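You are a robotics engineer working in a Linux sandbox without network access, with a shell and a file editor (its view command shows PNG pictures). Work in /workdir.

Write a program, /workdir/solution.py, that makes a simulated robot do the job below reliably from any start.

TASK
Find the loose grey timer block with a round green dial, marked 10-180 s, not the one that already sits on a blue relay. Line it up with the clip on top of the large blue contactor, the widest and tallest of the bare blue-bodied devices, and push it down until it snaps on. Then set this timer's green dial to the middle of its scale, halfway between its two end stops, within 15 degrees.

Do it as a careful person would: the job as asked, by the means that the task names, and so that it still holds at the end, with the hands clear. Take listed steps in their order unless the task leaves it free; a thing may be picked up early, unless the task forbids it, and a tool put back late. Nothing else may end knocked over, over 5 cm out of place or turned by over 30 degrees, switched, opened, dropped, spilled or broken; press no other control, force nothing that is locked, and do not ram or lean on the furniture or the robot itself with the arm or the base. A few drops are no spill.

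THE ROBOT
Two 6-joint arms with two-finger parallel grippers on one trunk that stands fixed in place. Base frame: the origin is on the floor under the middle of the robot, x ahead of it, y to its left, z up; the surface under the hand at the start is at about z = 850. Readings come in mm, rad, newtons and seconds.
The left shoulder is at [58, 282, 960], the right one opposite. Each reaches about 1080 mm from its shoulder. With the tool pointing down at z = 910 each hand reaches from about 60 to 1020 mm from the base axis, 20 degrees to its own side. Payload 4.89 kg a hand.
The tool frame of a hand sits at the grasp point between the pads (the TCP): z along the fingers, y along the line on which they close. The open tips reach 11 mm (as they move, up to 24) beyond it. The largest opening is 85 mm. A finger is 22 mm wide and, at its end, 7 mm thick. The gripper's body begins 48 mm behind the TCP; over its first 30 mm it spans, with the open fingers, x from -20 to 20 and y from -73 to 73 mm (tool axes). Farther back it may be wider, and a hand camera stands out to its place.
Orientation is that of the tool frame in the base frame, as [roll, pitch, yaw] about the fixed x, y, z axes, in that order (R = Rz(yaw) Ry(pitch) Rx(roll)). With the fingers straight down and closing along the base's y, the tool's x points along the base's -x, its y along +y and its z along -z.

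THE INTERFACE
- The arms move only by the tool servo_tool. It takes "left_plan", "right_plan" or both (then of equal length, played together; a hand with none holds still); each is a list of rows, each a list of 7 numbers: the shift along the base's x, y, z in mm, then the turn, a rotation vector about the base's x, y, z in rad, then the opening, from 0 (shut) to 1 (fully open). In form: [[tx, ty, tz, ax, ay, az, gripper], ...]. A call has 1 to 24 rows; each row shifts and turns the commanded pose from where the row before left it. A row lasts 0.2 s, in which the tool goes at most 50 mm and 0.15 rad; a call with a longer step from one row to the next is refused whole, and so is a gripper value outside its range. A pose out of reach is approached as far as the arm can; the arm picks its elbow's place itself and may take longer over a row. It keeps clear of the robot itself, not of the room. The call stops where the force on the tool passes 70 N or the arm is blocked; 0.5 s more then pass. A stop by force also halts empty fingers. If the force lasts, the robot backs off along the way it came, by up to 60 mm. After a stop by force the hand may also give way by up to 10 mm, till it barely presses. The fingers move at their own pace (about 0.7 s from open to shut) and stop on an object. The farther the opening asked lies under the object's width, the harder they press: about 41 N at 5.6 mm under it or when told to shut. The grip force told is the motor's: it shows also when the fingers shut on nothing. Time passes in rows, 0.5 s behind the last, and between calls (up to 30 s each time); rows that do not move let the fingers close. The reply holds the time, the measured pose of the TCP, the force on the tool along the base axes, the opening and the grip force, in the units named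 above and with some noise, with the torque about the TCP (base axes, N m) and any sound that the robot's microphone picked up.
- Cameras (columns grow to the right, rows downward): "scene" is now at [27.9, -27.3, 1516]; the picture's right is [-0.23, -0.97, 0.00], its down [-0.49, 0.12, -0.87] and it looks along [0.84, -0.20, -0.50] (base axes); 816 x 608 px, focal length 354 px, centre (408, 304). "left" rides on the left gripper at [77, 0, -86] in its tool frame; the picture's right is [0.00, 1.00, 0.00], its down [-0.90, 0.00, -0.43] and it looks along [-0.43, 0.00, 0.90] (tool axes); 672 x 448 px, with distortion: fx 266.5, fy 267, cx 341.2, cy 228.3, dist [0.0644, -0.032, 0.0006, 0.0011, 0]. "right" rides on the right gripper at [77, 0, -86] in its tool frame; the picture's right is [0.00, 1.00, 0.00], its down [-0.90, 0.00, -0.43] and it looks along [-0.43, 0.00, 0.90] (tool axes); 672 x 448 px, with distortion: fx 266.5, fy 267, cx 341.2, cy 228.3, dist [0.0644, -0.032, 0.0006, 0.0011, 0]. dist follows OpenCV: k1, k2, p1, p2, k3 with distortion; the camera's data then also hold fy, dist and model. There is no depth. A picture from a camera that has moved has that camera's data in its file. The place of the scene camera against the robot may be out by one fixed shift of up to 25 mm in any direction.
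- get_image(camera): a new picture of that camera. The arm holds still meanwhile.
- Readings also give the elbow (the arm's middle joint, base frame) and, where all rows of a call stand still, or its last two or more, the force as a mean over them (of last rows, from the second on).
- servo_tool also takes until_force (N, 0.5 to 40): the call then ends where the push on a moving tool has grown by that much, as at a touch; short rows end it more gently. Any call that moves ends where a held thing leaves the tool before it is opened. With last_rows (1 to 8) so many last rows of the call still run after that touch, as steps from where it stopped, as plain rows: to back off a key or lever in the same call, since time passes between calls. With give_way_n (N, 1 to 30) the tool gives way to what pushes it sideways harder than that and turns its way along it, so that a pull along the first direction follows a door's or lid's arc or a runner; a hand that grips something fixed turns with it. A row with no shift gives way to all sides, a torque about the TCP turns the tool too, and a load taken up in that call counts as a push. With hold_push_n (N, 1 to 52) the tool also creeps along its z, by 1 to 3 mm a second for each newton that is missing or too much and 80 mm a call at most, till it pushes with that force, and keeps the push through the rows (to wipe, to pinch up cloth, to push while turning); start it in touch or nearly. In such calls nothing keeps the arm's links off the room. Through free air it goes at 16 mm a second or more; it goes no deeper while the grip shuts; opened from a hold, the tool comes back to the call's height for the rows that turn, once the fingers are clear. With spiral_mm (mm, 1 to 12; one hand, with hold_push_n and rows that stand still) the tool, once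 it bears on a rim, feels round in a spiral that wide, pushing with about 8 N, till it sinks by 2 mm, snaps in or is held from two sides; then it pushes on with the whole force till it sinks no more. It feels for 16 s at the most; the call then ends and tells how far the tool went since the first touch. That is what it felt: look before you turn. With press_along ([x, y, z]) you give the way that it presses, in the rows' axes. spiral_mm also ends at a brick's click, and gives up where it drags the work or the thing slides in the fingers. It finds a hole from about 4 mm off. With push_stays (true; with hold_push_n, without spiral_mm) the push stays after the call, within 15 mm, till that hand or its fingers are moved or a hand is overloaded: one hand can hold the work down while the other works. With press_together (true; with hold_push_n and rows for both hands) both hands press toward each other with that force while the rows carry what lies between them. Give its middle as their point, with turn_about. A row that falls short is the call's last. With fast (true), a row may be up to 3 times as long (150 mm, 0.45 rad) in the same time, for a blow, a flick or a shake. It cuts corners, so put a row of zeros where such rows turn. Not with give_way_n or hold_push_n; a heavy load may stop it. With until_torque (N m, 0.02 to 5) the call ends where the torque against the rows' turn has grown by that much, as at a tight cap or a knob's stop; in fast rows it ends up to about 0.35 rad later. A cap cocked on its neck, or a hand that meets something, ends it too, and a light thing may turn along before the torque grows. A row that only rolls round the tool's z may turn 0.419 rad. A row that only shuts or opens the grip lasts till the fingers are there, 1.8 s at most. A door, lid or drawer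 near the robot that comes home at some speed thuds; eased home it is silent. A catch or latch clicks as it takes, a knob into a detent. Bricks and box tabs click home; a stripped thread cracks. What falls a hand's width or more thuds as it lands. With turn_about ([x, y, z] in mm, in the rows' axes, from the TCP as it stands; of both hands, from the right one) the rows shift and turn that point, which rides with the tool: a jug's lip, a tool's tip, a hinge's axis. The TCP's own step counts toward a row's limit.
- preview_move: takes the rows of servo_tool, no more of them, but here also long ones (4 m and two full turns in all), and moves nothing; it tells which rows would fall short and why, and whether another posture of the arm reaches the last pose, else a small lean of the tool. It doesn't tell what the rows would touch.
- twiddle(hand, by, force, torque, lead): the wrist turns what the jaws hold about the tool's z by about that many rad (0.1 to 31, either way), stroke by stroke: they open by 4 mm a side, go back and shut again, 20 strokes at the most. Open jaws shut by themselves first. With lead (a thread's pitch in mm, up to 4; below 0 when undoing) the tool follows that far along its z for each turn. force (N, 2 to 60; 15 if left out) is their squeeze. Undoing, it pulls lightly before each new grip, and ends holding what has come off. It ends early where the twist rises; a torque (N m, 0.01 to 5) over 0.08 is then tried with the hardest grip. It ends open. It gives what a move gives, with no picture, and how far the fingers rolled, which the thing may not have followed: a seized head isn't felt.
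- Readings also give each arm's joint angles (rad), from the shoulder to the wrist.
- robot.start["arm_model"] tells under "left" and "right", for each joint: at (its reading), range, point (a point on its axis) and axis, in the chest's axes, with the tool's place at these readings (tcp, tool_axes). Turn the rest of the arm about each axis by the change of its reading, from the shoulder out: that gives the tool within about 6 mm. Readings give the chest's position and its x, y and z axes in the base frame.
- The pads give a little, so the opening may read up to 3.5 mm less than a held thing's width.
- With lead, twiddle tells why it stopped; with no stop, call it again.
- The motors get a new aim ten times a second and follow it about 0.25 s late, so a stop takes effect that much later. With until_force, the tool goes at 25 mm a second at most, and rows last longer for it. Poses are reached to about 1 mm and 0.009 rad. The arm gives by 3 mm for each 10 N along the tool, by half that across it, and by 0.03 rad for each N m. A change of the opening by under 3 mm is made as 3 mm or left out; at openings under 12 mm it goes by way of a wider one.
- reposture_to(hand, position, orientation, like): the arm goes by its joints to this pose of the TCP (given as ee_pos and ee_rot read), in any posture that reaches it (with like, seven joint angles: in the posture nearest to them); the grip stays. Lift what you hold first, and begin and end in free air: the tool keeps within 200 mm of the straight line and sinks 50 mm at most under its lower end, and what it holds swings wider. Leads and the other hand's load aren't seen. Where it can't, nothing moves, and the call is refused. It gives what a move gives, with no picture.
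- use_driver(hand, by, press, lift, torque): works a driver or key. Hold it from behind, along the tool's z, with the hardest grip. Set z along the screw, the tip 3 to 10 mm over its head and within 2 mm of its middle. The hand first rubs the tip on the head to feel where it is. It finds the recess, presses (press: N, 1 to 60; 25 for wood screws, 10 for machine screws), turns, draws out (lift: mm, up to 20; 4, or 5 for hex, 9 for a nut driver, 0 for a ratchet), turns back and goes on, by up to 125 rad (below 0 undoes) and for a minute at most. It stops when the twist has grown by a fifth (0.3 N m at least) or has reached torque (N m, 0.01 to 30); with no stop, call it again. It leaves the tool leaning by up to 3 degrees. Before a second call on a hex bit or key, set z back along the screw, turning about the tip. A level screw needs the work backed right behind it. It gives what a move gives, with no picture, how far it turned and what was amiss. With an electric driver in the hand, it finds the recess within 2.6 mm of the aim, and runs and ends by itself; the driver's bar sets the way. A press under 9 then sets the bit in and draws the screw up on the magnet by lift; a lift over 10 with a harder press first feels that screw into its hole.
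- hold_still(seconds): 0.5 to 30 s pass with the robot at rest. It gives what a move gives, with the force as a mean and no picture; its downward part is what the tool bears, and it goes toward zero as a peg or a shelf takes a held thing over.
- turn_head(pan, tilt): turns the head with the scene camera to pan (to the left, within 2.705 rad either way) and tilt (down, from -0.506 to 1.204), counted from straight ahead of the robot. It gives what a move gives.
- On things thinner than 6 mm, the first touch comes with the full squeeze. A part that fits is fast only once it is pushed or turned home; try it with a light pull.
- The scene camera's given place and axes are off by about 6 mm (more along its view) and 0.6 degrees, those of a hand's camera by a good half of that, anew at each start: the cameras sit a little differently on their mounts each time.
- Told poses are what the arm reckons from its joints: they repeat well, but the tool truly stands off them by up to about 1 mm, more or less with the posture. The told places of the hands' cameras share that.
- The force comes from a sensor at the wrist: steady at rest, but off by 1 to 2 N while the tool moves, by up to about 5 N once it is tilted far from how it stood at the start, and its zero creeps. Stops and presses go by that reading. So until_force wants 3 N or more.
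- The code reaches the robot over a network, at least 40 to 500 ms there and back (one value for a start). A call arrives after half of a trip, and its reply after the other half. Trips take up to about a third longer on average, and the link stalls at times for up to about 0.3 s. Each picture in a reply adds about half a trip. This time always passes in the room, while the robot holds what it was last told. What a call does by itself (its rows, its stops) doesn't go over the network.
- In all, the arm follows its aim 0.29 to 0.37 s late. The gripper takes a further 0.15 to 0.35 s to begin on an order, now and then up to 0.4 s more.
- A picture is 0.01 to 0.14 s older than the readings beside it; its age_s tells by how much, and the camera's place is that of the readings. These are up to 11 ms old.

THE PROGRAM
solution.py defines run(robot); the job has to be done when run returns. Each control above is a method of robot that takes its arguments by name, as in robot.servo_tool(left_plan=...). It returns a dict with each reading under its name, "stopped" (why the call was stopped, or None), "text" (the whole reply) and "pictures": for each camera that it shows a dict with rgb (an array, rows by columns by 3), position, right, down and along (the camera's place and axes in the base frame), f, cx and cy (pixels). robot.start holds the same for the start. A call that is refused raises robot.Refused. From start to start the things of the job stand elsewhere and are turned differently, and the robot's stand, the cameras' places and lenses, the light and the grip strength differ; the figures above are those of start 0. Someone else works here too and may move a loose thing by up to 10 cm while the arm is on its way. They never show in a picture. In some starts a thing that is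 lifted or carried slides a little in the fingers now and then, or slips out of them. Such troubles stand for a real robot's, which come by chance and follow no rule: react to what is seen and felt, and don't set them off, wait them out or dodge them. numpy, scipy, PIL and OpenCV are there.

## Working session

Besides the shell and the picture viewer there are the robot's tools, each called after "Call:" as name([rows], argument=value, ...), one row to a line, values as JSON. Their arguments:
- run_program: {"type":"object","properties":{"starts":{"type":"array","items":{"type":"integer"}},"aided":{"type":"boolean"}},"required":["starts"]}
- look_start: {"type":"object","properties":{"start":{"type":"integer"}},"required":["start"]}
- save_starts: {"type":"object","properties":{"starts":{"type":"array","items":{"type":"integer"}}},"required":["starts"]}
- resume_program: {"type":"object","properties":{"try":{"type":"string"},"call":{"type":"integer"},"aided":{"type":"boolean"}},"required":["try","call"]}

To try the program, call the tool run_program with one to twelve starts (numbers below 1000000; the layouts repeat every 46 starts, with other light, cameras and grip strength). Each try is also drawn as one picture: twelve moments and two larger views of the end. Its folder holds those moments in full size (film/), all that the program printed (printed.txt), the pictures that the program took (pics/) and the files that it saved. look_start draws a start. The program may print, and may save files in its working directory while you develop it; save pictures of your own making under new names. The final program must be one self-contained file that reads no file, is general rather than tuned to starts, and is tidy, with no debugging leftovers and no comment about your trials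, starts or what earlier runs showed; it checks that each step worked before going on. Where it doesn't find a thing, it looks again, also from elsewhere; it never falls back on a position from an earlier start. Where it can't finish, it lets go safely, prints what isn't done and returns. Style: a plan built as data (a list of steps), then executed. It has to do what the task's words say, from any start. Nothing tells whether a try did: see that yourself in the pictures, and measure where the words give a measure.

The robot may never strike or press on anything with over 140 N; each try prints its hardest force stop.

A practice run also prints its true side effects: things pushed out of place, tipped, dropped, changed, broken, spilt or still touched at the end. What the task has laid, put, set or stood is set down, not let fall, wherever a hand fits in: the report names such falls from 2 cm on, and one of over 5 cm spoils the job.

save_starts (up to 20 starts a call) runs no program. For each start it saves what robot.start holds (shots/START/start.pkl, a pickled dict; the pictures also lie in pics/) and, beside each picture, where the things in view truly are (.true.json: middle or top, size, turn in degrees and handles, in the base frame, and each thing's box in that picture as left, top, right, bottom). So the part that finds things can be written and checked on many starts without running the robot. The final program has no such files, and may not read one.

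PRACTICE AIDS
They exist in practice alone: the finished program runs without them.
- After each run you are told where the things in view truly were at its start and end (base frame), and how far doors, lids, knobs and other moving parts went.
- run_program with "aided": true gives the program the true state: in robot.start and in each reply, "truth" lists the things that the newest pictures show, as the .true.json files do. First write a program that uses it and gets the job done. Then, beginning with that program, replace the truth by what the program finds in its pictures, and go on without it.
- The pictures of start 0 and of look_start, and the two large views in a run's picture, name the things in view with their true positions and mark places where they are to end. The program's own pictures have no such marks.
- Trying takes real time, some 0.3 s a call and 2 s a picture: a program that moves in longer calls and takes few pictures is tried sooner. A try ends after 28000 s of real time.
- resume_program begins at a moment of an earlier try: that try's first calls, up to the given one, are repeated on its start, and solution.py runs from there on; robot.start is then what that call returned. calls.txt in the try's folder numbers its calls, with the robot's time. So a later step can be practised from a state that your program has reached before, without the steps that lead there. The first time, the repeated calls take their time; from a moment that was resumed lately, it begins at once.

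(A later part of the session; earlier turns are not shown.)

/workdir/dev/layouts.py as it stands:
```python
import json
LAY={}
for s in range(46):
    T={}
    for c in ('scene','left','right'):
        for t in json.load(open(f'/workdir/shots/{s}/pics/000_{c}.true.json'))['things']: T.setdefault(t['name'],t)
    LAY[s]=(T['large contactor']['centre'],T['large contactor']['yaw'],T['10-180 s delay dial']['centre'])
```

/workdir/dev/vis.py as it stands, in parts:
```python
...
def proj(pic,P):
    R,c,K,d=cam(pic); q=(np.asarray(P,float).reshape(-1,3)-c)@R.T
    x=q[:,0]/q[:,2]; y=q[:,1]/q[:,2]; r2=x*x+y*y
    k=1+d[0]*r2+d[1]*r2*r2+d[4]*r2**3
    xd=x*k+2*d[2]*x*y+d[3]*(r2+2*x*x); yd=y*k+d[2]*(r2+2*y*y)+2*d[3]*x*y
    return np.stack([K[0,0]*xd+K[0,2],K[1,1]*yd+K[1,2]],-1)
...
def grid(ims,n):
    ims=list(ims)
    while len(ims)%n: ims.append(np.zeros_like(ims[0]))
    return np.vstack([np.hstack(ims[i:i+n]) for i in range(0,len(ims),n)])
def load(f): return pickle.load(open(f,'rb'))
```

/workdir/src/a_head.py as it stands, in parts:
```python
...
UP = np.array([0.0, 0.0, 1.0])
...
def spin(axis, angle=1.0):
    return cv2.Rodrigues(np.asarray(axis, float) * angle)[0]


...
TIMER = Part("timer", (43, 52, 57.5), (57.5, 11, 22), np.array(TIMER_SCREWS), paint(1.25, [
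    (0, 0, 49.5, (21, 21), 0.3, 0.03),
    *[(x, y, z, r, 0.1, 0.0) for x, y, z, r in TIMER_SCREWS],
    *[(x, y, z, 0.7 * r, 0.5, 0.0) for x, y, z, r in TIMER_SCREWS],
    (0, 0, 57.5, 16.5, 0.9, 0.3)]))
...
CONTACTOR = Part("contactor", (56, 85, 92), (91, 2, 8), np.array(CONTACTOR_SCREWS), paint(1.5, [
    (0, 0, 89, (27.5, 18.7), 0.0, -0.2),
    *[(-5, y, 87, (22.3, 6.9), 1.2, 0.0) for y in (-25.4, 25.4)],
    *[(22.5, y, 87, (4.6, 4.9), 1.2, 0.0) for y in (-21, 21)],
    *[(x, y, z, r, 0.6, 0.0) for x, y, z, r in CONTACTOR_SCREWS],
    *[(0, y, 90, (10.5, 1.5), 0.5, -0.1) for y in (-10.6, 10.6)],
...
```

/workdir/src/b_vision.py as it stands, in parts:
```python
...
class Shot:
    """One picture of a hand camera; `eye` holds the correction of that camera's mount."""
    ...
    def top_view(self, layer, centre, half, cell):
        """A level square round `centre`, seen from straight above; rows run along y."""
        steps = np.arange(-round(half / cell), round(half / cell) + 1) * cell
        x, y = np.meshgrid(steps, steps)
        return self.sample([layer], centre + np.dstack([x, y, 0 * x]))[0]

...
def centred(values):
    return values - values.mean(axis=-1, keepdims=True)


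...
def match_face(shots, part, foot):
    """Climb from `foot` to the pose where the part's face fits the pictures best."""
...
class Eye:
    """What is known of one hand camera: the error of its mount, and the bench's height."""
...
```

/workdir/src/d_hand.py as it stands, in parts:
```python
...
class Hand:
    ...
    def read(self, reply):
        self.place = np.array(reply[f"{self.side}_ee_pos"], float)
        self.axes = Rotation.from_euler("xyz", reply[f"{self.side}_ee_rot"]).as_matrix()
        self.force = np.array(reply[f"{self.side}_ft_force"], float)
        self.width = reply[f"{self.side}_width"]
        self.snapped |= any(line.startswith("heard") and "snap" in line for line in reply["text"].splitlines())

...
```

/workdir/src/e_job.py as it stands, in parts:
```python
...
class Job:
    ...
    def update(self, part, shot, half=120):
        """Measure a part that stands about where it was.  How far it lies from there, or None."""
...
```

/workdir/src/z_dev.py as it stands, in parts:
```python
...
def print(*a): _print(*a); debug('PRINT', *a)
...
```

```bash
cd /workdir && cat src/e_job.py src/z_dev.py; ls runs dev; cat dev/sum.py; cat /tmp/t5.py; cat /tmp/v.py
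```

```text
# ----------------------------------------------------------------- the steps

SURVEY = [[(770, -110), (770, 10)], [(690, -50), (690, 70)], [(830, -200), (830, -80)], [(790, 90), (790, 190)]]


class Job:
    """The steps of the job and what is known so far."""

    def __init__(self, robot):
        self.hands = {side: Hand(robot, side) for side in SIDES}
        self.hand = self.hands["right"]
        self.poses = {}                 # of the two parts, by name
        self.nudged = np.zeros(5)
        self.surveys = 0
        self.move = None
        self.held = None                # the held timer's pose relative to the hand's
        self.seated = False

    # ---- looking

    def standing(self):
        return [(part, self.poses[part.name]) for part in (TIMER, CONTACTOR)]

    def use(self, side):
        """Work with this hand from now on; the other one waits out of the way."""
        self.hand = self.hands[side]
        for other in self.hands.values():
            if other is not self.hand:
                park(other)

    def view(self, part, roll, tilt, distance, slant):
        """A picture of the part's top from as near to the wished view as can be."""
        hand = self.hand
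        top = self.poses[part.name][:3] + part.size[2] * UP
        pose = best_view(hand.side, top, roll, radians(tilt), distance, radians(slant), self.standing())
        if pose is None:
            raise Setback(f"no free view of the {part.name}")
        hand.opening = 85
        hand.fly(pose)
        return hand.look()

    def update(self, part, shot, half=120):
        """Measure a part that stands about where it was.  How far it lies from there, or None."""
        before = self.poses[part.name]
        foot = np.array([*before[:2], self.hand.eye.bench + SEAT * (self.seated and part is TIMER)])
        seen = sight(shot, part, foot, half)
        if seen is None:
            return None
        pose = seen.at_height(foot[2])
        pose[3] = before[3] + wrap(pose[3] - before[3], pi if part is TIMER else 2 * pi)
        self.poses[part.name] = pose
        return np.hypot(*(pose - before)[:2]) + 40 * abs(pose - before)[3]

    def roll(self, inward=0):
        """An angle of the last joint this many degrees short of its nearer limit."""
        return math.copysign(ROLL_LIMIT - radians(inward), posture(self.hand.side, self.hand.aim)[1])

    def calibrate(self):
        """Learn how the working hand's camera sits, from several views of the two parts."""
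        eye = self.hand.eye
        groups = {part.name: [] for part in (TIMER, CONTACTOR)}
        views = [(CONTACTOR, self.roll(5), 45, 170, 30), (CONTACTOR, self.roll(45), 35, 215, 25),
                 (TIMER, self.roll(75), 25, 175, 15), (TIMER, self.roll(5), 55, 165, 25),
                 (TIMER, self.roll(5), 25, 150, 0)]
        for wanted, *view in views:
            shot = self.view(wanted, *view)
            for part, pose in self.standing():
                near = np.linalg.norm(shot.place - pose[:3] - part.size[2] * UP) < 240
                seen = (near or part is wanted) and sight(shot, part, np.array([*pose[:2], eye.bench]), 120)
                if not seen:
                    continue
                group = groups[part.name]
                if group and np.hypot(*(seen.pose - group[0].pose)[:2]) > 18:
                    group.clear()
                group.append(seen.like(group[0]) if group and part is TIMER else seen)
                self.poses[part.name] = pose_of([*seen.pose[:2], eye.bench], pose[3])
        if min(map(len, groups.values())) == 0 or sum(map(len, groups.values())) < 4:
            raise Setback("the parts do not show from close by")
        if not eye.calibrate(list(groups.values())):
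            raise Setback("the close views do not agree")

    # ---- steps

    def find(self):
        """The timer that stands on the bench itself, and the tallest bare contactor."""
        self.use("right")
        hand = self.hand
        found = {}
        for _ in SURVEY:
            stations = SURVEY[self.surveys % len(SURVEY)]
            shots = []
            for station in stations:
                hand.opening = 85
                hand.fly(hand.raised(pose_of([*station, BENCH + 260], radians(-15), radians(35))))
                shots.append(hand.look())
            middle = np.array([*np.mean(stations, axis=0) + [130, 0], hand.eye.bench])
            for part in (TIMER, CONTACTOR):
                fits = [match_face(shots, part, spot) for spot in green_spots(shots, part, middle, 300)]
                fits = [fit for fit in fits if fit[0] > 0.6 and abs(fit[1][2] - middle[2]) < 8]
                if fits and part.name not in found:
                    found[part.name] = max(fits, key=lambda fit: fit[0])[1]
            if len(found) == 2:
                self.poses = found
                return
            self.surveys += 1
        raise Setback("the timer or the contactor is not in sight")

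    def measure(self):
        """Both parts' exact poses, and which end of the timer bears the index mark."""
        if not self.hand.eye.calibrated:
            self.calibrate()
        for inward in (5, 40, 75):
            shot = self.view(TIMER, self.roll(inward), 25, 150, 0)
            if self.update(TIMER, shot) is not None:
                self.poses["timer"], clearness = index_side(shot, self.poses["timer"])
                if clearness > 0.12:
                    break
        else:
            raise Setback("the timer's top does not show")
        if self.update(CONTACTOR, self.view(CONTACTOR, self.roll(5), 45, 180, 30)) is None:
            raise Setback("the contactor's top does not show")

    def arrange(self):
        """Turn the timer, or if need be the contactor, until one arm can do the carry."""
        for _ in range(8):
            move = self.move = next_move(self.poses["timer"], self.poses["contactor"], self.nudged)
            if move is None:
                raise Setback("the contactor is out of reach")
            self.use(move.side)
            if not self.hand.eye.calibrated:
                self.hand.fly(self.hand.raised(move.take))
                self.calibrate()
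            if move.kind == "seat":
                return
            (self.turn_timer if move.kind == "timer" else self.slide_contactor)(move)
        raise Setback("the parts will not come into reach")

    def take_timer(self, move):
        """Close the jaws on the timer, after a last look from just above it."""
        hand = self.hand
        quarter = pi / 2 * round((move.take[3] - self.poses["timer"][3]) / (pi / 2))
        for _ in range(3):
            timer = self.poses["timer"]
            grasp = wound(hand.side, grasp_pose(timer, timer[3] + quarter, move.take[4]))
            if not reachable(hand.side, grasp, 4):
                raise Setback("the timer has been moved")
            hand.opening = width_across(timer, grasp[3]) + 12
            hand.fly(moved(grasp, (BENCH + 100 + corner(grasp[4])[1] - grasp[2]) * UP))
            off = self.update(TIMER, hand.look())
            if off is None or off > 15:
                raise Setback("the timer has been moved")
            if off < 6:
                break
        timer = self.poses["timer"]
        grasp = wound(hand.side, grasp_pose(timer, timer[3] + quarter, move.take[4]))
        hand.move(pose_of([*grasp[:2], hand.aim[2]], *grasp[3:]))
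        if hand.feel(grasp, step=5, force=5):
            raise Setback("something is in the way of the fingers")
        hand.jaws(0)
        self.held = hand.axes.T @ (timer[:3] - hand.place), timer[3] - hand.pose()[3]
        if abs(hand.width - width_across(timer, grasp[3])) > 3:
            raise Setback("the timer is not square in the jaws")

    def held_pose(self):
        """Where the held timer should be, going by the last measurement."""
        hand = self.hand
        return pose_of(hand.place + hand.axes @ self.held[0], hand.pose()[3] + self.held[1])

    def check_grip(self):
        if self.hand.width < 38:
            self.held = None
            raise Setback("the timer has slipped out of the jaws")

    def let_go(self):
        """Set the held timer down on what is under it, open and rise."""
        hand = self.hand
        hand.feel(moved(hand.aim, (hand.eye.bench - self.held_pose()[2] - 6) * UP), step=2)
        self.poses["timer"] = self.held_pose()
        self.held = None
        hand.jaws(min(85, hand.width + 12))
        hand.move(moved(hand.aim, 45 * UP), step=15)

    def turn_timer(self, move):
        hand = self.hand
        self.take_timer(move)
        hand.move(moved(hand.aim, 4 * UP))
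        timer, start = self.poses["timer"], hand.aim
        turns = np.linspace(0, move.leave[3] - move.take[3], 2 + int(abs(move.leave[3] - move.take[3]) / 0.1))
        if hand.follow([swung(start, timer[:3], turn) for turn in turns[1:]]):
            raise Setback(f"the turn of the timer was stopped: {hand.stopped}")
        self.check_grip()
        self.let_go()
        if self.update(TIMER, hand.look()) is None:
            raise Setback("the timer does not show after its turn")

    def slide_contactor(self, move):
        hand = self.hand
        before = self.poses["contactor"]
        hand.opening = 85
        hand.fly(moved(move.take, 25 * UP))
        off = self.update(CONTACTOR, hand.look())
        if off is None or off > 6:
            raise Setback("the contactor has been moved")
        if hand.feel(move.take):
            raise Setback("something is in the way of the fingers")
        hand.jaws(0)
        if hand.width > 50:
            hand.move(move.leave, step=4, turn=0.03)
        hand.jaws(85)
        hand.move(moved(hand.aim, 25 * UP))
        off = self.update(CONTACTOR, self.view(CONTACTOR, self.roll(5), 45, 180, 30))
        self.nudged += self.poses["contactor"] - before
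        if off is None:
            raise Setback("the contactor does not show after its turn")

    def pick_up(self):
        hand = self.hand
        self.take_timer(self.move)
        hand.move(moved(hand.aim, (SEAT + HOVER) * UP), step=25)
        self.check_grip()

    def line_up(self):
        """Look at the held timer and the contactor together: the hand's pose that seats it."""
        hand = self.hand
        for _ in range(4):
            seated = self.seating(0)
            if not (can_seat(hand.side, seated, 3) and direct(hand.side, hand.aim, look_pose(seated))):
                raise Setback("the contactor has been moved out of this grasp's reach")
            hand.move(look_pose(seated), step=25)
            self.check_grip()
            shot = hand.look()
            expected = self.held_pose()
            seen = sight(shot, TIMER, expected[:3], 30, height_doubt=15)
            if seen is None:
                raise Setback("the held timer does not show")
            timer = seen.in_grip(hand.axes[:, 1])
            self.held = (hand.axes.T @ (timer[:3] - hand.place),
                         self.held[1] + wrap(timer[3] - expected[3], pi))
            off = self.update(CONTACTOR, shot)
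            if off is None:
                raise Setback("the contactor is not where it was")
            if off < 12:
                return self.seating(timer[4] if abs(timer[4]) > radians(1) else 0)
        raise Setback("the contactor does not stay in place")

    def seating(self, pitch):
        """The hand's pose that has the held timer level on the contactor's clip."""
        contactor, now = self.poses["contactor"], self.hand.pose()
        heading = self.move.leave[3] + wrap(contactor[3] - self.held[1] - self.move.leave[3], pi)
        pose = pose_of([0, 0, 0], heading, now[4] - pitch)
        return moved(pose, contactor[:3] + SEAT * UP - tool_axes(pose) @ self.held[0])

    def snap_on(self):
        hand = self.hand
        for along, across in [(0, 0), (0, 0), (1.5, 0), (-1.5, 0), (0, 1.5), (0, -1.5)]:
            seated = self.line_up()
            seated = moved(seated, along * level(seated[3]) + across * level(seated[3] + pi / 2))
            hand.move(moved(seated, HOVER * UP), step=25)
            hand.move(moved(seated, 9 * UP), step=10)
            hand.trim()
            hand.snapped = False
            free = hand.rest()
            self.check_grip()
            hand.feel(moved(seated, -8 * UP), step=1.5)
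            for _ in range(8):
                push = (hand.rest() - free)[2]
                debug('push', hand.place - seated[:3], hand.force - free, hand.snapped)
                if hand.snapped or push > 34:
                    break
                hand.move(moved(hand.aim, -4 * UP), step=2)
            hand.move(hand.pose(), step=5)
            if hand.snapped:
                self.seated = True
                self.poses["timer"] = self.held_pose()
                self.held = None
                hand.jaws(hand.width + 12)
                hand.move(moved(hand.aim, 20 * UP), step=10)
                return
            hand.move(moved(seated, HOVER * UP), step=15)
        raise Setback("the timer does not snap on")

    def dial_error(self):
        """How far the dial has yet to be turned, from a fresh picture."""
        hand = self.hand
        for view in (None, (self.roll(5), 35, 150, 10), (self.roll(40), 45, 170, 25)):
            shot = self.view(TIMER, *view) if view else hand.look()
            if self.update(TIMER, shot) is not None:
                turn, score = read_dial(shot, self.poses["timer"])
                debug('dial', np.degrees(turn), score, np.degrees(self.poses["timer"][3]))
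                if score > 0.4:
                    return turn
        raise Setback("the dial cannot be read")

    def set_dial(self):
        """Turn the dial in strokes, pressing down so that the contactor stays put."""
        hand = self.hand
        for _ in range(12):
            turn = self.dial_error()
            if abs(turn) <= radians(4):
                return
            dial = self.poses["timer"][:3] + 49.5 * UP
            stroke = dial_stroke(hand.side, dial, turn, hand.aim[3])
            if stroke is None:
                raise Setback("the dial is out of reach")
            tilt, start, end = stroke
            grip = dial_pose(dial, start, tilt)
            hand.opening = 48
            hand.fly(moved(grip, 20 * UP))
            if self.update(TIMER, hand.look(), 40) is None:
                continue
            dial = self.poses["timer"][:3] + 49.5 * UP
            grip = dial_pose(dial, start, tilt)
            hand.move(moved(grip, 10 * UP))
            hand.trim()
            free = hand.rest()
            if hand.feel(grip, step=2):
                hand.move(moved(hand.aim, 1.5 * UP))
            hand.jaws(0)
            debug('grip', hand.width, hand.place - grip[:3], hand.force - free, np.degrees(stroke))
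            if 30 < hand.width < 39:
                pressed = moved(hand.aim, -14 * UP)
                hand.move(pressed, step=3)
                debug('pressed', hand.place - grip[:3], hand.force - free)
                turns = np.linspace(0, end - start, 2 + int(abs(end - start) / 0.1))
                hand.follow([swung(pressed, dial, angle) for angle in turns[1:]])
                debug('turned', hand.place - swung(grip, dial, end - start)[:3], hand.force - free)
                hand.move(moved(hand.aim, 14 * UP), step=5)
            hand.jaws(48)
            hand.move(moved(hand.aim, 20 * UP), step=10)
        raise Setback("the dial does not reach mid-scale")

    def withdraw(self):
        for hand in self.hands.values():
            hand.move(hand.raised(hand.aim))

    def make_safe(self):
        """After a setback: put down what is held, open, and get clear."""
        hand = self.hand
        if self.held is not None and hand.width > 38:
            if self.held_pose()[2] > hand.eye.bench + 30:
                hand.move(moved(hand.aim, max(0, hand.eye.bench + SEAT + HOVER - self.held_pose()[2]) * UP))
                hand.move(pose_of([*self.move.take[:2], hand.aim[2]], *self.move.take[3:]), step=25)
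                hand.move(moved(hand.aim, (hand.eye.bench + 25 - self.held_pose()[2]) * UP), step=25)
            self.let_go()
        self.held = None
        hand.jaws(max(hand.opening, min(85, hand.width + 12)))
        hand.move(hand.raised(hand.aim))


def swung(pose, centre, angle):
    """The pose turned about the plumb line through `centre`."""
    return pose_of(centre + spin(UP, angle) @ (pose[:3] - centre), pose[3] + angle, pose[4])


def park(hand):
    place = [470, -400 * SIDES[hand.side], BENCH + 300]
    if np.linalg.norm(hand.aim[:3] - place) > 5:
        hand.move(hand.raised(hand.aim))
        hand.move(pose_of(place, np.clip(hand.aim[3], radians(30), radians(330))))


# Each step: what it does, how, and the step to go back to if it does not work out.
Step = namedtuple("Step", "text action back_to")
PLAN = [
    Step("find the timer and the contactor", Job.find, Job.find),
    Step("measure them from close by", Job.measure, Job.find),
    Step("bring them within one arm's reach", Job.arrange, Job.find),
    Step("pick up the timer", Job.pick_up, Job.find),
    Step("snap it onto the contactor", Job.snap_on, Job.find),
    Step("set the dial to mid-scale", Job.set_dial, Job.set_dial),
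    Step("take the hands away", Job.withdraw, Job.withdraw),
]
SETBACKS = 8


def run(robot):
    job = Job(robot)
    actions = [step.action for step in PLAN]
    index = setbacks = 0
    while index < len(PLAN):
        step = PLAN[index]
        try:
            step.action(job)
            debug('done', step.text)
            index += 1
        except (Setback, robot.Refused) as trouble:
            print(f"Could not {step.text}: {trouble}.")
            setbacks += 1
            try:
                job.make_safe()
            except (Setback, robot.Refused) as more:
                print(f"Could not get clear: {more}.")
            if setbacks > SETBACKS:
                print("Not done: " + "; ".join(step.text for step in PLAN[actions.index(step.back_to):]) + ".")
                return
            index = actions.index(step.back_to)
    print("The timer is on the contactor and its dial is at mid-scale.")


# ---------------- DEV ONLY
import pickle, time
np.set_printoptions(precision=1, suppress=True, linewidth=200)
_log = None; _R = None
def debug(*a):
    _log.write(f"[{_R.t:.0f}s c{_R.n}] " + ' '.join(f'{x:.2f}' if isinstance(x, float) else str(x) for x in a) + '\n'); _log.flush()
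class _Spy:
    def __init__(s, robot): s.r = robot; s.start = robot.start; s.Refused = robot.Refused; s.t = 0; s.n = 0; s.truth = {}; s.last = robot.start; s.said = ''
    def servo_tool(s, **k):
        r = s.r.servo_tool(**k); s.t = r['t']; s.n += 1; s.last = r
        if r['stopped'] and 'as was asked' not in r['stopped']: debug('STOP', r['stopped'])
        for l in r['text'].split('\n'):
            if l.startswith('heard'): debug(l)
        return r
    def get_image(s, camera):
        r = s.r.get_image(camera=camera); s.n += 1
        T = {}
        for t in r.get('truth') or []: T.setdefault(t['name'], t)
        s.truth.update(T)
        pickle.dump({'pic': r['pictures'][camera], 'truth': r.get('truth'), 'last': {k: v for k, v in s.last.items() if k not in ('pictures', 'truth')}, 'fix': _J.hand.eye.fix, 'bench': _J.hand.eye.bench}, open(f'p{s.n:03d}.pkl', 'wb'))
        o = ''
        for n in ('pneumatic timer', 'large contactor'):
            if n in T: o += f" {n[:5]} {T[n]['centre']} y{T[n]['yaw']} t{T[n]['tilt']}"
        for n in ('10-180 s delay dial', 'timer release catch'):
            if n in T: o += f" {n[-5:]} {T[n]['now']}"
        if o and o != s.said: debug('  truth' + o.replace('.0', '')); s.said = o
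        return r
_J = None
def _wrapm(name, after):
    f = getattr(Job, name)
    def g(self, *a, **k):
        r = f(self, *a, **k); after(self, a, r); return r
    setattr(Job, name, g)
_P = lambda p: f'{p[:3]} y{math.degrees(wrap(p[3])):.1f}'
_wrapm('update', lambda j, a, r: debug(' see', a[0].name, 'NONE' if r is None else _P(j.poses[a[0].name]) + f' off {r:.1f}'))
_wrapm('calibrate', lambda j, a, r: debug(' calib', j.hand.side, j.hand.eye.error, j.hand.eye.fix[:3], np.degrees(j.hand.eye.fix[3:]), j.hand.eye.bench))
_wrapm('take_timer', lambda j, a, r: debug(' took', j.hand.width, j.held[0]))
_wrapm('line_up', lambda j, a, r: debug(' held', j.held[0], math.degrees(wrap(j.held[1])), _P(j.held_pose()), 'tilt %.1f>%.1f' % (math.degrees(j.hand.pose()[4]), math.degrees(r[4]))))
_nm = next_move
def next_move(*a):
    m = _nm(*a); debug(' plan', m and f'{m.kind} {m.side} tilt {math.degrees(m.take[4]):.0f} {math.degrees(m.take[3]):.0f}>{math.degrees(m.leave[3]):.0f}'); return m
_run = run; _init = Job.__init__; _print = print
def print(*a): _print(*a); debug('PRINT', *a)
def _i(self, robot):
    global _J; _J = self; _init(self, robot)
Job.__init__ = _i
def run(robot):
    global _log, _R
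    _log = open('log.txt', 'w'); _R = _Spy(robot); _run(_R)
dev:
ba0.py
base.py
cal.py
cal2.py
e1.py
e2.py
e3.py
e4.py
e5.py
layouts.py
mo.py
sum.py
sv.py
vis.py

runs:
002_start1
005_start1
006_start45
007_start45
008_start91
009_start91
010_start91
011_start0
011_start10
011_start15
011_start17
011_start2
011_start35
011_start4
011_start9
012_start0
013_start2
014_start0
014_start10
014_start15
014_start45
import sys,re,glob
for d in sorted(glob.glob(f'/workdir/runs/{sys.argv[1]}*')):
    print('==',d.split('/')[-1]); pat=sys.argv[2] if len(sys.argv)>2 else 'plan|PRINT|STOP|heard|push|held|calib|NONE'
    for l in open(d+'/log.txt'):
        if re.search(pat,l): print(re.sub(r' +',' ',l.rstrip())[:170])
import sys,time; sys.path.insert(0,'/workdir/dev')
from layouts import LAY
exec(''.join(open('/workdir/src/%s.py'%n).read() for n in('a_head','b_vision','c_plan')))
D=lambda a:round(math.degrees(wrap(a)))
def sim(T,C):
    o=''; N=np.zeros(5); T=T.copy(); C=C.copy()
    for i in range(6):
        m=next_move(T,C,N)
        if m is None: return o+' NONE'
        P=C if m.kind=='contactor' else T
        o+=f' {"C" if m.kind=="contactor" else ""}{m.side[0]}{"XY"[int(on_ends(P,m.take[3]))]}{D(m.take[4])} {D(m.take[3])}>{D(m.leave[3])}'
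        if m.kind=='seat': return o+f' m{posture(m.side,m.leave)[0]:.0f}'
        d=m.leave[3]-m.take[3]; new=m.leave[:3]+spin(UP,d)@(P[:3]-m.take[:3])
        if P is C: N+=pose_of(new-C[:3],d); o+=f'({np.linalg.norm(new-C[:3]):.0f}mm)'
        P[:3]=new; P[3]+=d; o+=','
    return o+' LOOP'
def lay(s):
    c,y,d=LAY[s]; return pose_of([d[0],d[1],850],-pi/2),pose_of([c[0],c[1],850],radians(y))
if __name__=='__main__':
  for s in LAY: print(f'{s}:'+sim(*lay(s)),end=' | ' if s%3<2 else '\n')
import sys; sys.path.insert(0,'/workdir/dev')
from vis import *
d=sys.argv[1]; names=sys.argv[3:]
ims=[load(f'{d}/{n}.pkl')['pic']['rgb'][...,::-1].copy() for n in names]
cv2.imwrite('/tmp/o.png',grid(ims,int(sys.argv[2])))
```

View /workdir/start0/pics/000_scene.png

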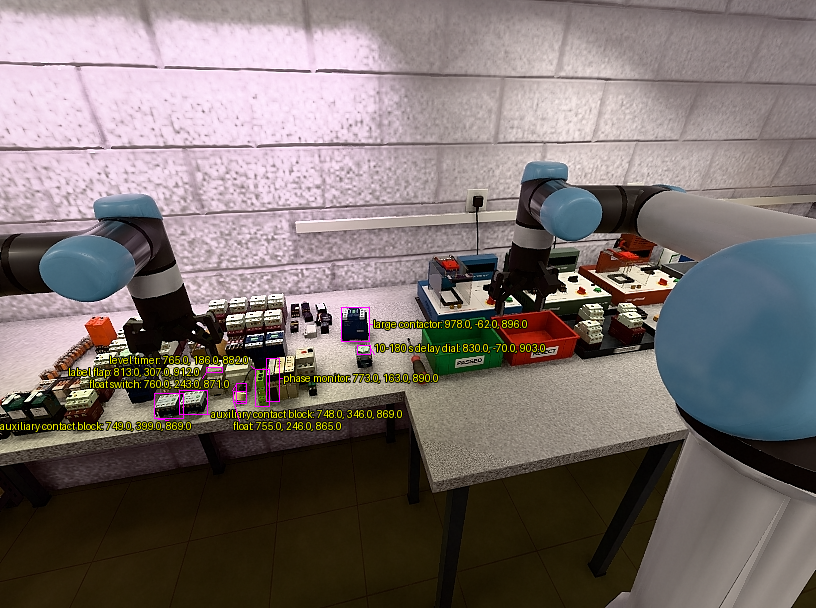

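```bash
cd /workdir && cat dev/layouts.py | head -70; cat dev/vis.py; cat dev/sv.py; ls runs/014_start15 | tr '\n' ' '; ls shots | tr '\n' ' '; ls shots/0 shots/0/pics
```

```text
import json
LAY={}
for s in range(46):
    T={}
    for c in ('scene','left','right'):
        for t in json.load(open(f'/workdir/shots/{s}/pics/000_{c}.true.json'))['things']: T.setdefault(t['name'],t)
    LAY[s]=(T['large contactor']['centre'],T['large contactor']['yaw'],T['10-180 s delay dial']['centre'])
import numpy as np, cv2, pickle
def cam(pic):
    R=np.array([pic['right'],pic['down'],pic['along']],float)
    K=np.array([[pic['f'],0,pic['cx']],[0,pic.get('fy',pic['f']),pic['cy']],[0,0,1]])
    return R,np.array(pic['position'],float),K,np.array(pic.get('dist',np.zeros(5)),float)
def proj(pic,P):
    R,c,K,d=cam(pic); q=(np.asarray(P,float).reshape(-1,3)-c)@R.T
    x=q[:,0]/q[:,2]; y=q[:,1]/q[:,2]; r2=x*x+y*y
    k=1+d[0]*r2+d[1]*r2*r2+d[4]*r2**3
    xd=x*k+2*d[2]*x*y+d[3]*(r2+2*x*x); yd=y*k+d[2]*(r2+2*y*y)+2*d[3]*x*y
    return np.stack([K[0,0]*xd+K[0,2],K[1,1]*yd+K[1,2]],-1)
def crop(pic,P,h=80,s=4):
    u,v=proj(pic,P)[0].astype(int)
    im=cv2.copyMakeBorder(pic['rgb'],h*3,h*3,h*3,h*3,cv2.BORDER_CONSTANT)[v+2*h:v+4*h,u+2*h:u+4*h,::-1]
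    return cv2.resize(im,None,fx=s,fy=s,interpolation=cv2.INTER_CUBIC)
def ortho(pic,c,yaw,half,res):
    n=int(2*half/res); g=(np.arange(n)-(n-1)/2)*res
    X,Y=np.meshgrid(g,-g); ca,sa=np.cos(yaw),np.sin(yaw)
    P=np.stack([c[0]+ca*X-sa*Y,c[1]+sa*X+ca*Y,np.full_like(X,c[2])],-1)
    uv=proj(pic,P).reshape(n,n,2).astype(np.float32)
    return cv2.remap(pic['rgb'],uv[...,0],uv[...,1],cv2.INTER_CUBIC)
def grid(ims,n):
    ims=list(ims)
    while len(ims)%n: ims.append(np.zeros_like(ims[0]))
    return np.vstack([np.hstack(ims[i:i+n]) for i in range(0,len(ims),n)])
def load(f): return pickle.load(open(f,'rb'))
import sys,glob,time,pickle,os
exec(open('/workdir/src/a_head.py').read()+open('/workdir/src/b_vision.py').read())
np.set_printoptions(precision=1,suppress=True,linewidth=160)
def go(fs):
    ds=[pickle.load(open(f,'rb')) for f in fs]; T={t['name']:t for d in ds for t in d['truth'] or []}; eye=Eye()
    ss=[Shot(d['pic'],eye) for d in ds]; o=fs[0][9:-4]
    mid=np.mean([d['last']['right_ee_pos'] for d in ds],axis=0)+[130,0,0]; mid[2]=850
    for part,n in((TIMER,'pneumatic timer'),(CONTACTOR,'large contactor')):
        foot=np.array(T[n]['centre']) if n in T else np.zeros(3)
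        res=[match_face(ss,part,p) for p in green_spots(ss,part,mid,300)]
        good=[(i,r) for i,r in enumerate(res) if np.linalg.norm(r[1][:2]-foot[:2])<15]
        bad=sorted([(round(float(r[0]),2),round(r[1][2]-850)) for r in res if np.linalg.norm(r[1][:2]-foot[:2])>=15],reverse=True)[:3]
        o+=f' | {part.name[0]} '+' '.join(f'#{i} {r[0]:.2f} z{r[1][2]-850:.0f}' for i,r in good)+f' bad {bad}'
    print(o)
if __name__=='__main__':
  for d in sys.argv[2:]:
    fs=sorted(glob.glob(d+'/p*.pkl'))
    for k in range(int(sys.argv[1])): go(fs[2*k:2*k+2])
calls.txt film film.png log.txt p004.pkl p006.pkl p008.pkl p010.pkl p012.pkl p014.pkl p016.pkl p018.pkl p022.pkl p024.pkl p027.pkl p031.pkl p035.pkl p039.pkl p043.pkl p047.pkl p051.pkl p058.pkl p062.pkl p066.pkl p070.pkl p074.pkl p080.pkl p082.pkl p084.pkl p086.pkl p088.pkl p090.pkl p092.pkl p094.pkl p098.pkl p100.pkl p102.pkl p104.pkl p106.pkl p108.pkl p110.pkl p112.pkl p116.pkl p118.pkl p120.pkl p122.pkl p124.pkl p126.pkl p128.pkl p130.pkl p134.pkl p136.pkl p138.pkl p140.pkl p142.pkl p144.pkl p146.pkl p148.pkl p152.pkl p154.pkl p156.pkl p158.pkl p161.pkl p165.pkl p171.pkl p175.pkl p179.pkl p183.pkl p187.pkl p191.pkl p201.pkl p203.pkl p205.pkl p207.pkl p209.pkl p211.pkl p213.pkl p215.pkl p219.pkl p221.pkl p223.pkl p225.pkl p227.pkl p229.pkl p231.pkl p233.pkl pics printed.txt solution.py 0 1 10 11 12 13 14 15 16 17 18 19 2 20 21 22 23 24 25 26 27 28 29 3 30 31 32 33 34 35 36 37 38 39 4 40 41 42 43 44 45 5 6 7 8 9 shots/0:
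pics
start.pkl

shots/0/pics:
000_left.json
000_left.png
000_left.true.json
000_right.json
000_right.png
000_right.true.json
000_scene.json
000_scene.png
000_scene.true.json
```

```bash
cd /workdir && python3 dev/sv.py 5 runs/014_start15 runs/014_start45; grep -n "truth\|PRINT" runs/014_start15/log.txt | head -20 | cut -c1-200; python3 /tmp/v.py runs/014_start15 2 p004 p006 p008 p010
```

```text
start15/p004 | t  bad [(0.41, -12), (0.39, 5), (0.38, -11)] | c #1 0.69 z-8 bad [(0.4, -44), (0.29, 10), (0.28, 3)]
start15/p008 | t  bad [(0.43, -16), (0.42, 10), (0.42, -41)] | c #1 0.65 z-8 bad [(0.39, -40), (0.38, -40), (0.36, 0)]
start15/p012 | t  bad [(0.43, -1), (0.42, -11), (0.37, 5)] | c #0 0.69 z-8 bad [(0.33, -27), (0.32, -26), (0.24, 27)]
start15/p016 | t  bad [(0.48, 5), (0.44, -18), (0.37, 4)] | c #1 0.69 z-8 bad [(0.42, -47), (0.39, -52), (0.34, -31)]
start15/p022 | t #4 0.65 z-5 bad [(0.43, -10), (0.39, -13), (0.39, -24)] | c #1 0.69 z-8 bad [(0.39, -39), (0.29, 9), (0.24, 7)]
start45/p004 | t #0 0.77 z-6 bad [(0.46, -1), (0.44, -14), (0.35, -11)] | c #0 0.53 z-7 bad [(0.45, -52), (0.41, -48), (0.25, -27)]
start45/p008 | t #3 0.71 z-7 bad [(0.49, 4), (0.42, -33), (0.4, -22)] | c #1 0.69 z-9 bad [(0.45, -45), (0.45, -45), (0.31, -19)]
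start45/p012 | t #9 0.35 z4 bad [(0.43, -14), (0.37, 0), (0.34, 1)] | c  bad [(0.25, -29), (0.25, -36), (0.21, 56)]
start45/p016 | t  bad [(0.7, -8), (0.45, -9), (0.42, 4)] | c #4 0.49 z-8 bad [(0.49, -52), (0.46, -52), (0.31, -30)]
start45/p022 | t #0 0.76 z-5 bad [(0.46, -3), (0.44, -4), (0.39, -2)] | c #0 0.52 z-6 bad [(0.44, -51), (0.41, -47), (0.25, -29)]
1:[8s c4]   truth pneum [880, -20, 875] y-90 t0 large [1016, 16, 896] y-92 t0  dial -90 catch -0
2:[18s c12]   truth pneum [880, -20, 875] y-90 t0 large [1016, 16, 896] y-92 t0  dial -90
3:[19s c14]   truth pneum [880, -20, 875] y-90 t0 large [1016, 16, 896] y-92 t0  dial -90 catch -0
4:[24s c18]   truth large [1016, 16, 896] y-92 t0  dial -90
5:[24s c18] PRINT Could not find the timer and the contactor: the timer or the contactor is not in sight.
6:[29s c22]   truth pneum [880, -20, 875] y-90 t0 large [1016, 16, 896] y-92 t0  dial -90 catch -0
8:[35s c27]   truth pneum [880, -20, 875] y-90 t0 large [1016, 16, 896] y-92 t0  dial -90
9:[39s c31]   truth pneum [880, -20, 875] y-90 t0 large [1016, 16, 896] y-92 t0  dial -90 catch -0
12:[66s c51]   truth pneum [880, -20, 875] y-90 t0 large [1016, 16, 896] y-92 t0  dial -90
16:[90s c66]   truth pneum [880, -20, 875] y-90 t0 large [1016, 16, 896] y-92 t0  dial -90 catch -0
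17:[101s c74] PRINT Could not bring them within one arm's reach: the close views do not agree.
18:[119s c86]   truth large [1016, 16, 896] y-92 t0  dial -90 catch -0
19:[123s c88]   truth pneum [880, -20, 875] y-90 t0 large [1016, 16, 896] y-92 t0  dial -90 catch -0
20:[130s c94]   truth large [1016, 16, 896] y-92 t0  dial -90
21:[130s c94] PRINT Could not find the timer and the contactor: the timer or the contactor is not in sight.
22:[136s c98]   truth pneum [880, -20, 875] y-90 t0 large [1016, 16, 896] y-92 t0  dial -90 catch -0
23:[142s c104]   truth large [1016, 16, 896] y-92 t0  dial -90 catch -0
24:[146s c106]   truth pneum [880, -20, 875] y-90 t0 large [1016, 16, 896] y-92 t0  dial -90 catch -0
25:[152s c112]   truth large [1016, 16, 896] y-92 t0  dial -90
26:[152s c112] PRINT Could not find the timer and the contactor: the timer or the contactor is not in sight.
```

View /tmp/o.png

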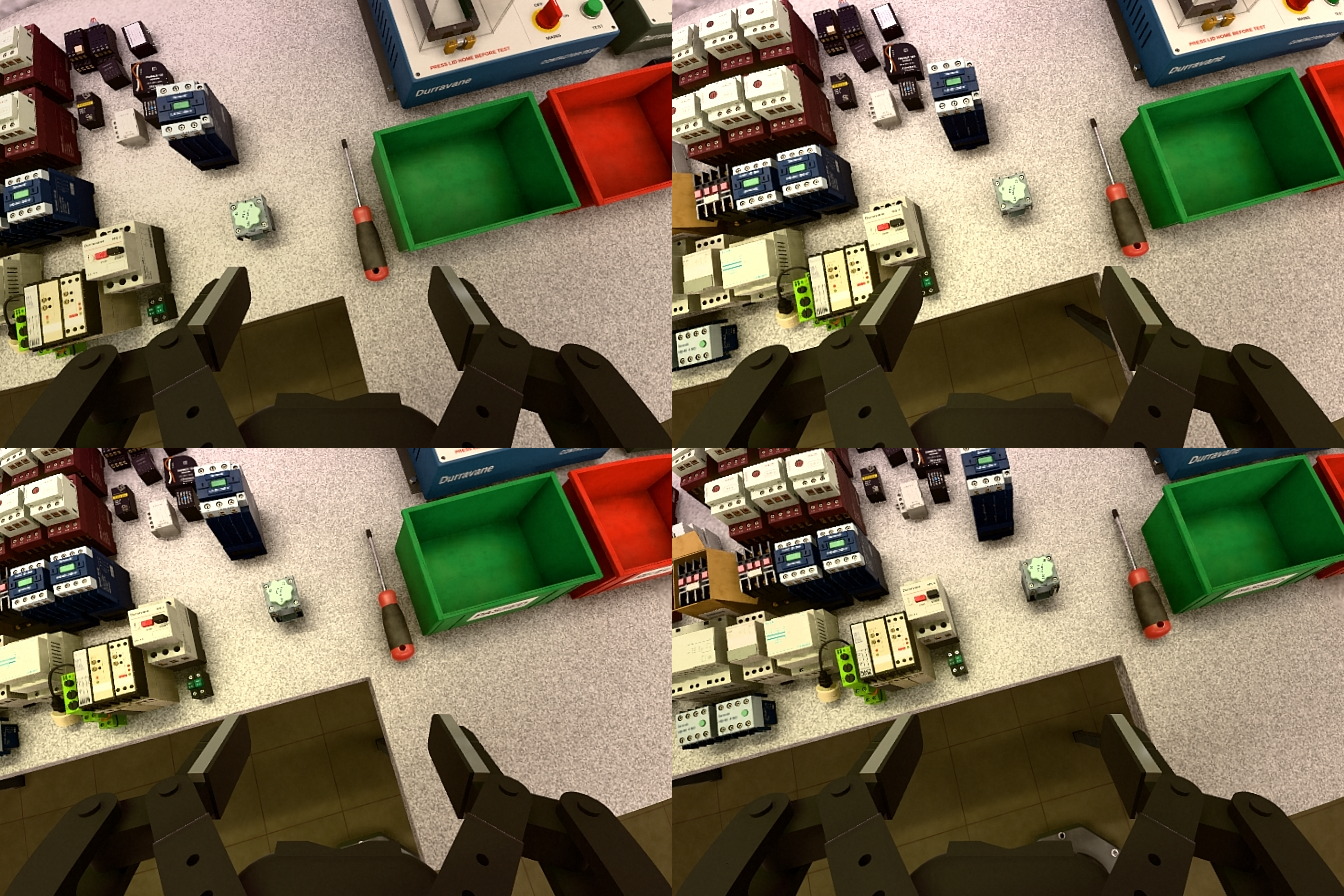

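```bash
cd /workdir && cat > dev/sp.py <<'E'
import sys,glob,pickle,json
exec(open('/workdir/src/a_head.py').read()+open('/workdir/src/b_vision.py').read())
from vis import proj
np.set_printoptions(precision=0,suppress=True,linewidth=160)
def pairs():
    for d in sorted(glob.glob('/workdir/runs/01[1-9]*')+glob.glob('/workdir/runs/0[2-9]*')):
        fs=sorted(glob.glob(d+'/p*.pkl'))[:2]
        if len(fs)<2: continue
        ds=[pickle.load(open(f,'rb')) for f in fs]
        if 'pic' not in ds[0] or not ds[0].get('truth'): continue
        yield d.split('/')[-1],ds
if __name__=='__main__':
  for n,ds in pairs():
    T={t['name']:t for d in ds for t in d['truth'] or []}
    o=n
    for name,dz in(('10-180 s delay dial',4),('large contactor',45)):
        if name not in T: continue
        c=np.array(T[name]['centre'],float)+[0,0,dz]; p=ds[0]['pic']; u,v=proj(p,c)[0].astype(int); r=8 if dz==4 else 2
        o+=f" {name[:5]} {np.percentile(p['rgb'][v-r:v+r,u-r:u+r].reshape(-1,3),60,axis=0)}"
    u,v=proj(p,np.array(T['10-180 s delay dial']['centre'])+[0,-70,-50])[0].astype(int)
    print(o,'bench',np.median(p['rgb'][v-8:v+8,u-8:u+8].reshape(-1,3),axis=0),'med %.2f'%np.median(Shot(p,None).green))
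E
cd dev && python3 sp.py
```

```text
013_start2 10-18 [216. 235. 188.] large [35. 52. 62.] bench [211. 190. 178.] med -0.01
014_start0 10-18 [202. 226. 184.] large [118. 167. 128.] bench [193. 180. 166.] med 0.01
014_start10 10-18 [185. 215. 170.] large [ 82. 120. 101.] bench [169. 162. 148.] med 0.01
014_start15 10-18 [218. 240. 185.] large [131. 184. 126.] bench [223. 207. 177.] med 0.03
014_start45 10-18 [216. 242. 191.] large [ 90. 145.  84.] bench [201. 188. 169.] med 0.01
```

```bash
cd /workdir/dev && cat > sp2.py <<'E'
from sp import *
import time
def spots(shots, part, foot, half, cap, n=60):
    height, inner, outer = part.spot
    cell = 1.5
    green = np.min([shot.top_view(shot.green, foot + height * UP, half + 2 * outer, cell)
                    - np.median(shot.green) for shot in shots], axis=0).clip(0, cap)
    wide, too_wide = (cv2.morphologyEx(green, cv2.MORPH_OPEN, cv2.getStructuringElement(
        cv2.MORPH_ELLIPSE, (2 * round(radius / cell) + 1,) * 2)) for radius in (inner, outer))
    score = cv2.GaussianBlur(wide - too_wide, (0, 0), (3 + inner / 2) / cell)
    rows, cols = np.nonzero((score == cv2.dilate(score, np.ones((13, 13)))) & (score > 0.012))
    shifts = cell * np.column_stack([cols, rows]) - cell * (len(green) // 2)
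    order = [i for i in np.argsort(-score[rows, cols]) if abs(shifts[i]).max() <= half]
    return [(foot + [*shifts[i], 0],score[rows[i],cols[i]]) for i in order[:n]]
def allpairs():
    yield from pairs()
    for d,k in(('014_start15',5),('014_start45',4)):
        fs=sorted(glob.glob(f'/workdir/runs/{d}/p*.pkl'))
        for j in range(1,k): yield d+f'.{j}',[pickle.load(open(f,'rb')) for f in fs[2*j:2*j+2]]
if __name__=='__main__':
  TT={}
  for n,ds in allpairs():
    T=TT.setdefault(n[:11],{}); T.update({t['name']:t for d in ds for t in d['truth'] or []}); eye=Eye()
    ss=[Shot(d['pic'],eye) for d in ds]; o=n
    mid=np.mean([d['last']['right_ee_pos'] for d in ds],axis=0)+[130,0,0]; mid[2]=850
    for part,nm in((TIMER,'pneumatic timer'),(CONTACTOR,'large contactor')):
      for cap in(0.4,0.2):
        sp=spots(ss,part,mid,300,cap)
        o+=f' | {len(sp)} '+' '.join(f'#{i} {s:.3f}' for i,(p,s) in enumerate(sp) if np.linalg.norm(p[:2]-T[nm]['centre'][:2])<12)
    print(o)
E
python3 sp2.py
```

```text
013_start2 | 28 #2 0.098 | 26 #2 0.098 | 60 #0 0.185 | 60 #0 0.147
014_start0 | 22 #0 0.100 | 19 #0 0.100 | 60 #1 0.166 | 60 #0 0.144
014_start10 | 17 #2 0.102 | 17 #1 0.102 | 60 #2 0.159 | 60 #2 0.131
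014_start15 | 23 #14 0.036 | 23 #12 0.036 | 60 #1 0.185 | 60 #0 0.152
014_start45 | 18 #0 0.104 | 15 #0 0.104 | 60 #0 0.260 | 60 #0 0.143
014_start15.1 | 31 #11 0.050 | 31 #10 0.050 | 60 #1 0.175 | 60 #0 0.149
014_start15.2 | 20 #17 0.015 | 19 #14 0.015 | 55 #0 0.203 | 55 #0 0.153
014_start15.3 | 28 #11 0.036 | 29 #10 0.036 | 60 #1 0.186 | 60 #0 0.154
014_start15.4 | 20 #4 0.079 | 20 #4 0.079 | 60 #1 0.191 | 60 #0 0.153
014_start45.1 | 24 #3 0.082 | 22 #3 0.082 | 60 #1 0.267 | 60 #0 0.160
014_start45.2 | 18 #9 0.032 | 17 #6 0.032 | 60 #11 0.048 | 60 #9 0.048
014_start45.3 | 22 #3 0.101 | 22 #3 0.101 | 60 #4 0.099 | 60 #5 0.099
```

```bash
cd /workdir/dev && cat > sp3.py <<'E'
from sp2 import *
from vis import grid,ortho
ims=[]
for n,ds in allpairs():
    if n not in('014_start15','014_start15.2','014_start0'): continue
    T={t['name']:t for d in ds for t in d['truth'] or []}
    c=np.array([880,-20,907.]) if '15' in n else np.array([830,-70,907.])
    for d in ds:
        s=Shot(d['pic'],Eye())
        g=s.top_view(s.green,c,50,0.5)
        ims.append(np.vstack([cv2.cvtColor(np.clip((g+0.05)*900,0,255).astype(np.uint8),cv2.COLOR_GRAY2BGR),np.dstack([s.top_view(d['pic']['rgb'][...,k].astype(np.float32),c,50,0.5) for k in(2,1,0)]).clip(0,255).astype(np.uint8)]))
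cv2.imwrite('/tmp/o.png',grid(ims,6))
E
python3 sp3.py
```

```text
(no output)
```

View /tmp/o.png

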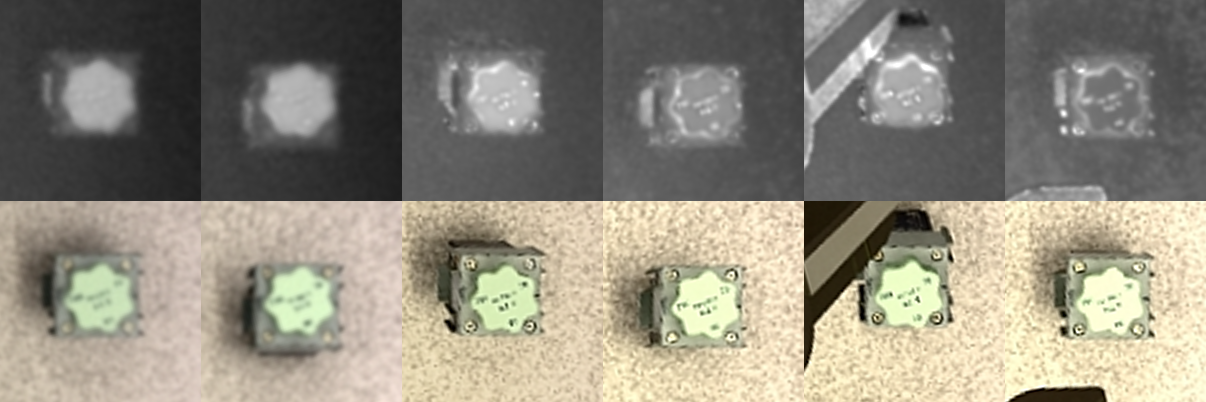

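```bash
cd /workdir/dev && cat > sp4.py <<'E'
from sp2 import *
def mk(pic,eye):
    s=Shot(pic,eye); log=np.log(pic['rgb'].astype(np.float32)+20)
    s.green=cv2.GaussianBlur(log[...,1]-np.maximum(log[...,0],log[...,2]),(0,0),0.8); return s
def dense(shots,part,foot,half,n=8):
    cell=2.0; reach=21
    total=[]
    views=[[cv2.GaussianBlur(shot.top_view(l,foot+part.face[:,2].mean()*UP,half+reach*cell,cell),(0,0),0.6) for l in (shot.light,5*shot.green)] for shot in shots]
    for yaw in np.radians(range(0,180,15)):
        ij=np.rint(part.face[:,:2]@spin(UP,yaw)[:2,:2].T/cell).astype(int)+reach
        K=np.zeros((3,2*reach+1,2*reach+1),np.float32)
        P=np.array([np.ones(len(ij)),centred(part.face[:,3]),5*centred(part.face[:,4])])
        for k in range(3): np.add.at(K[k],(ij[:,1],ij[:,0]),P[k])
        sc=[]
        for layers in views:
            num=sum(cv2.filter2D(l,-1,k) for l,k in zip(layers,K[1:]))
            var=sum(cv2.filter2D(l*l,-1,K[0])-cv2.filter2D(l,-1,K[0])**2/len(ij) for l in layers)
            sc.append(cv2.dilate(num/np.sqrt(var+0.01*len(ij))/np.linalg.norm(P[1:]),np.ones((3,3))))
        total.append(np.mean(sc,axis=0))
    score=cv2.GaussianBlur(np.max(total,axis=0),(0,0),1)[reach:-reach,reach:-reach]
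    rows,cols=np.nonzero(score==cv2.dilate(score,np.ones((11,11))))
    order=np.argsort(-score[rows,cols])[:n]
    return [(foot+[*(cell*(np.array([cols[i],rows[i]])-len(score)//2)),0],score[rows[i],cols[i]]) for i in order]
if __name__=='__main__':
  TT={}
  for n,ds in allpairs():
    T=TT.setdefault(n[:11],{}); T.update({t['name']:t for d in ds for t in d['truth'] or []}); eye=Eye()
    ss=[mk(d['pic'],eye) for d in ds]; o=n
    mid=np.mean([d['last']['right_ee_pos'] for d in ds],axis=0)+[130,0,0]; mid[2]=850
    for part,nm in((TIMER,'pneumatic timer'),(CONTACTOR,'large contactor')):
      for f in(lambda:spots(ss,part,mid,300,0.3),lambda:dense(ss,part,mid,300)):
        t=time.time(); sp=f(); t=time.time()-t
        o+=f' | '+' '.join(f'#{i} {s:.2f}' for i,(p,s) in enumerate(sp) if np.linalg.norm(p[:2]-T[nm]['centre'][:2])<12)
      res=[match_face(ss,part,p) for p,s in sp]; foot=np.array(T[nm]['centre'])
      good=[r for r in res if np.linalg.norm(r[1][:2]-foot[:2])<15]
      bad=sorted([(round(float(r[0]),2),round(r[1][2]-850)) for r in res if np.linalg.norm(r[1][:2]-foot[:2])>=15],reverse=True)[:2]
      o+=' > '+' '.join(f'{r[0]:.2f} z{r[1][2]-850:.0f}' for r in good)+f' {bad}'
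    print(o,f'{t:.1f}s')
E
python3 sp4.py
```

```text
013_start2 | #0 0.15 | #0 0.72 > 0.74 z-6 [(0.56, 3), (0.48, 0)] | #1 0.18 | #0 0.73 > 0.82 z-7 [(0.6, -28), (0.53, -7)] 0.7s
014_start0 | #0 0.14 | #0 0.75 > 0.79 z-1 [(0.59, 6), (0.59, 5)] | #2 0.18 | #0 0.76 > 0.85 z-3 [(0.55, -29), (0.54, -46)] 0.8s
014_start10 | #0 0.15 | #0 0.76 > 0.77 z-4 [(0.6, 5), (0.59, 5)] | #2 0.12 | #0 0.79 > 0.85 z-6 [(0.58, -42), (0.56, -32)] 0.8s
014_start15 | #0 0.09 | #0 0.61 > 0.56 z-6 [(0.63, -3), (0.61, -2)] | #0 0.22 | #0 0.68 > 0.75 z-8 [(0.54, -41), (0.53, -18)] 0.8s
014_start45 | #0 0.14 | #0 0.74 > 0.75 z-6 [(0.59, -1), (0.58, 0)] | #0 0.19 | #0 0.53 > 0.57 z-7 [(0.54, -15), (0.52, -44)] 0.7s
014_start15.1 | #0 0.10 | #0 0.60 > 0.58 z-5 [(0.58, -4), (0.54, -3)] | #0 0.22 | #0 0.65 > 0.68 z-8 [(0.59, -21), (0.43, 22)] 0.8s
014_start15.2 | #0 0.06 | #1 0.46 > 0.42 z8 [(0.47, 4), (0.47, -40)] | #0 0.22 | #0 0.68 > 0.71 z-8 [(0.56, -26), (0.48, -43)] 0.8s
014_start15.3 | #0 0.12 | #0 0.64 > 0.60 z-7 [(0.44, 12), (0.44, 1)] | #0 0.22 | #0 0.70 > 0.72 z-7 [(0.54, -46), (0.5, -24)] 0.8s
014_start15.4 | #0 0.13 | #0 0.70 > 0.67 z-7 [(0.63, -3), (0.61, -2)] | #0 0.22 | #0 0.67 > 0.70 z-8 [(0.53, -40), (0.52, -34)] 0.8s
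014_start45.1 | #0 0.14 | #0 0.69 > 0.70 z-7 [(0.54, -1), (0.51, -3)] | #0 0.21 | #0 0.69 > 0.80 z-9 [(0.6, -37), (0.49, -29)] 0.8s
014_start45.2 |  |  >  [(0.5, 5), (0.49, 7)] |  |  >  [(0.52, -38), (0.51, -35)] 0.8s
014_start45.3 | #0 0.15 | #0 0.70 > 0.69 z-7 [(0.48, -2), (0.45, -27)] |  | #0 0.52 > 0.59 z-9 [(0.55, -50), (0.47, -20)] 0.8s
```

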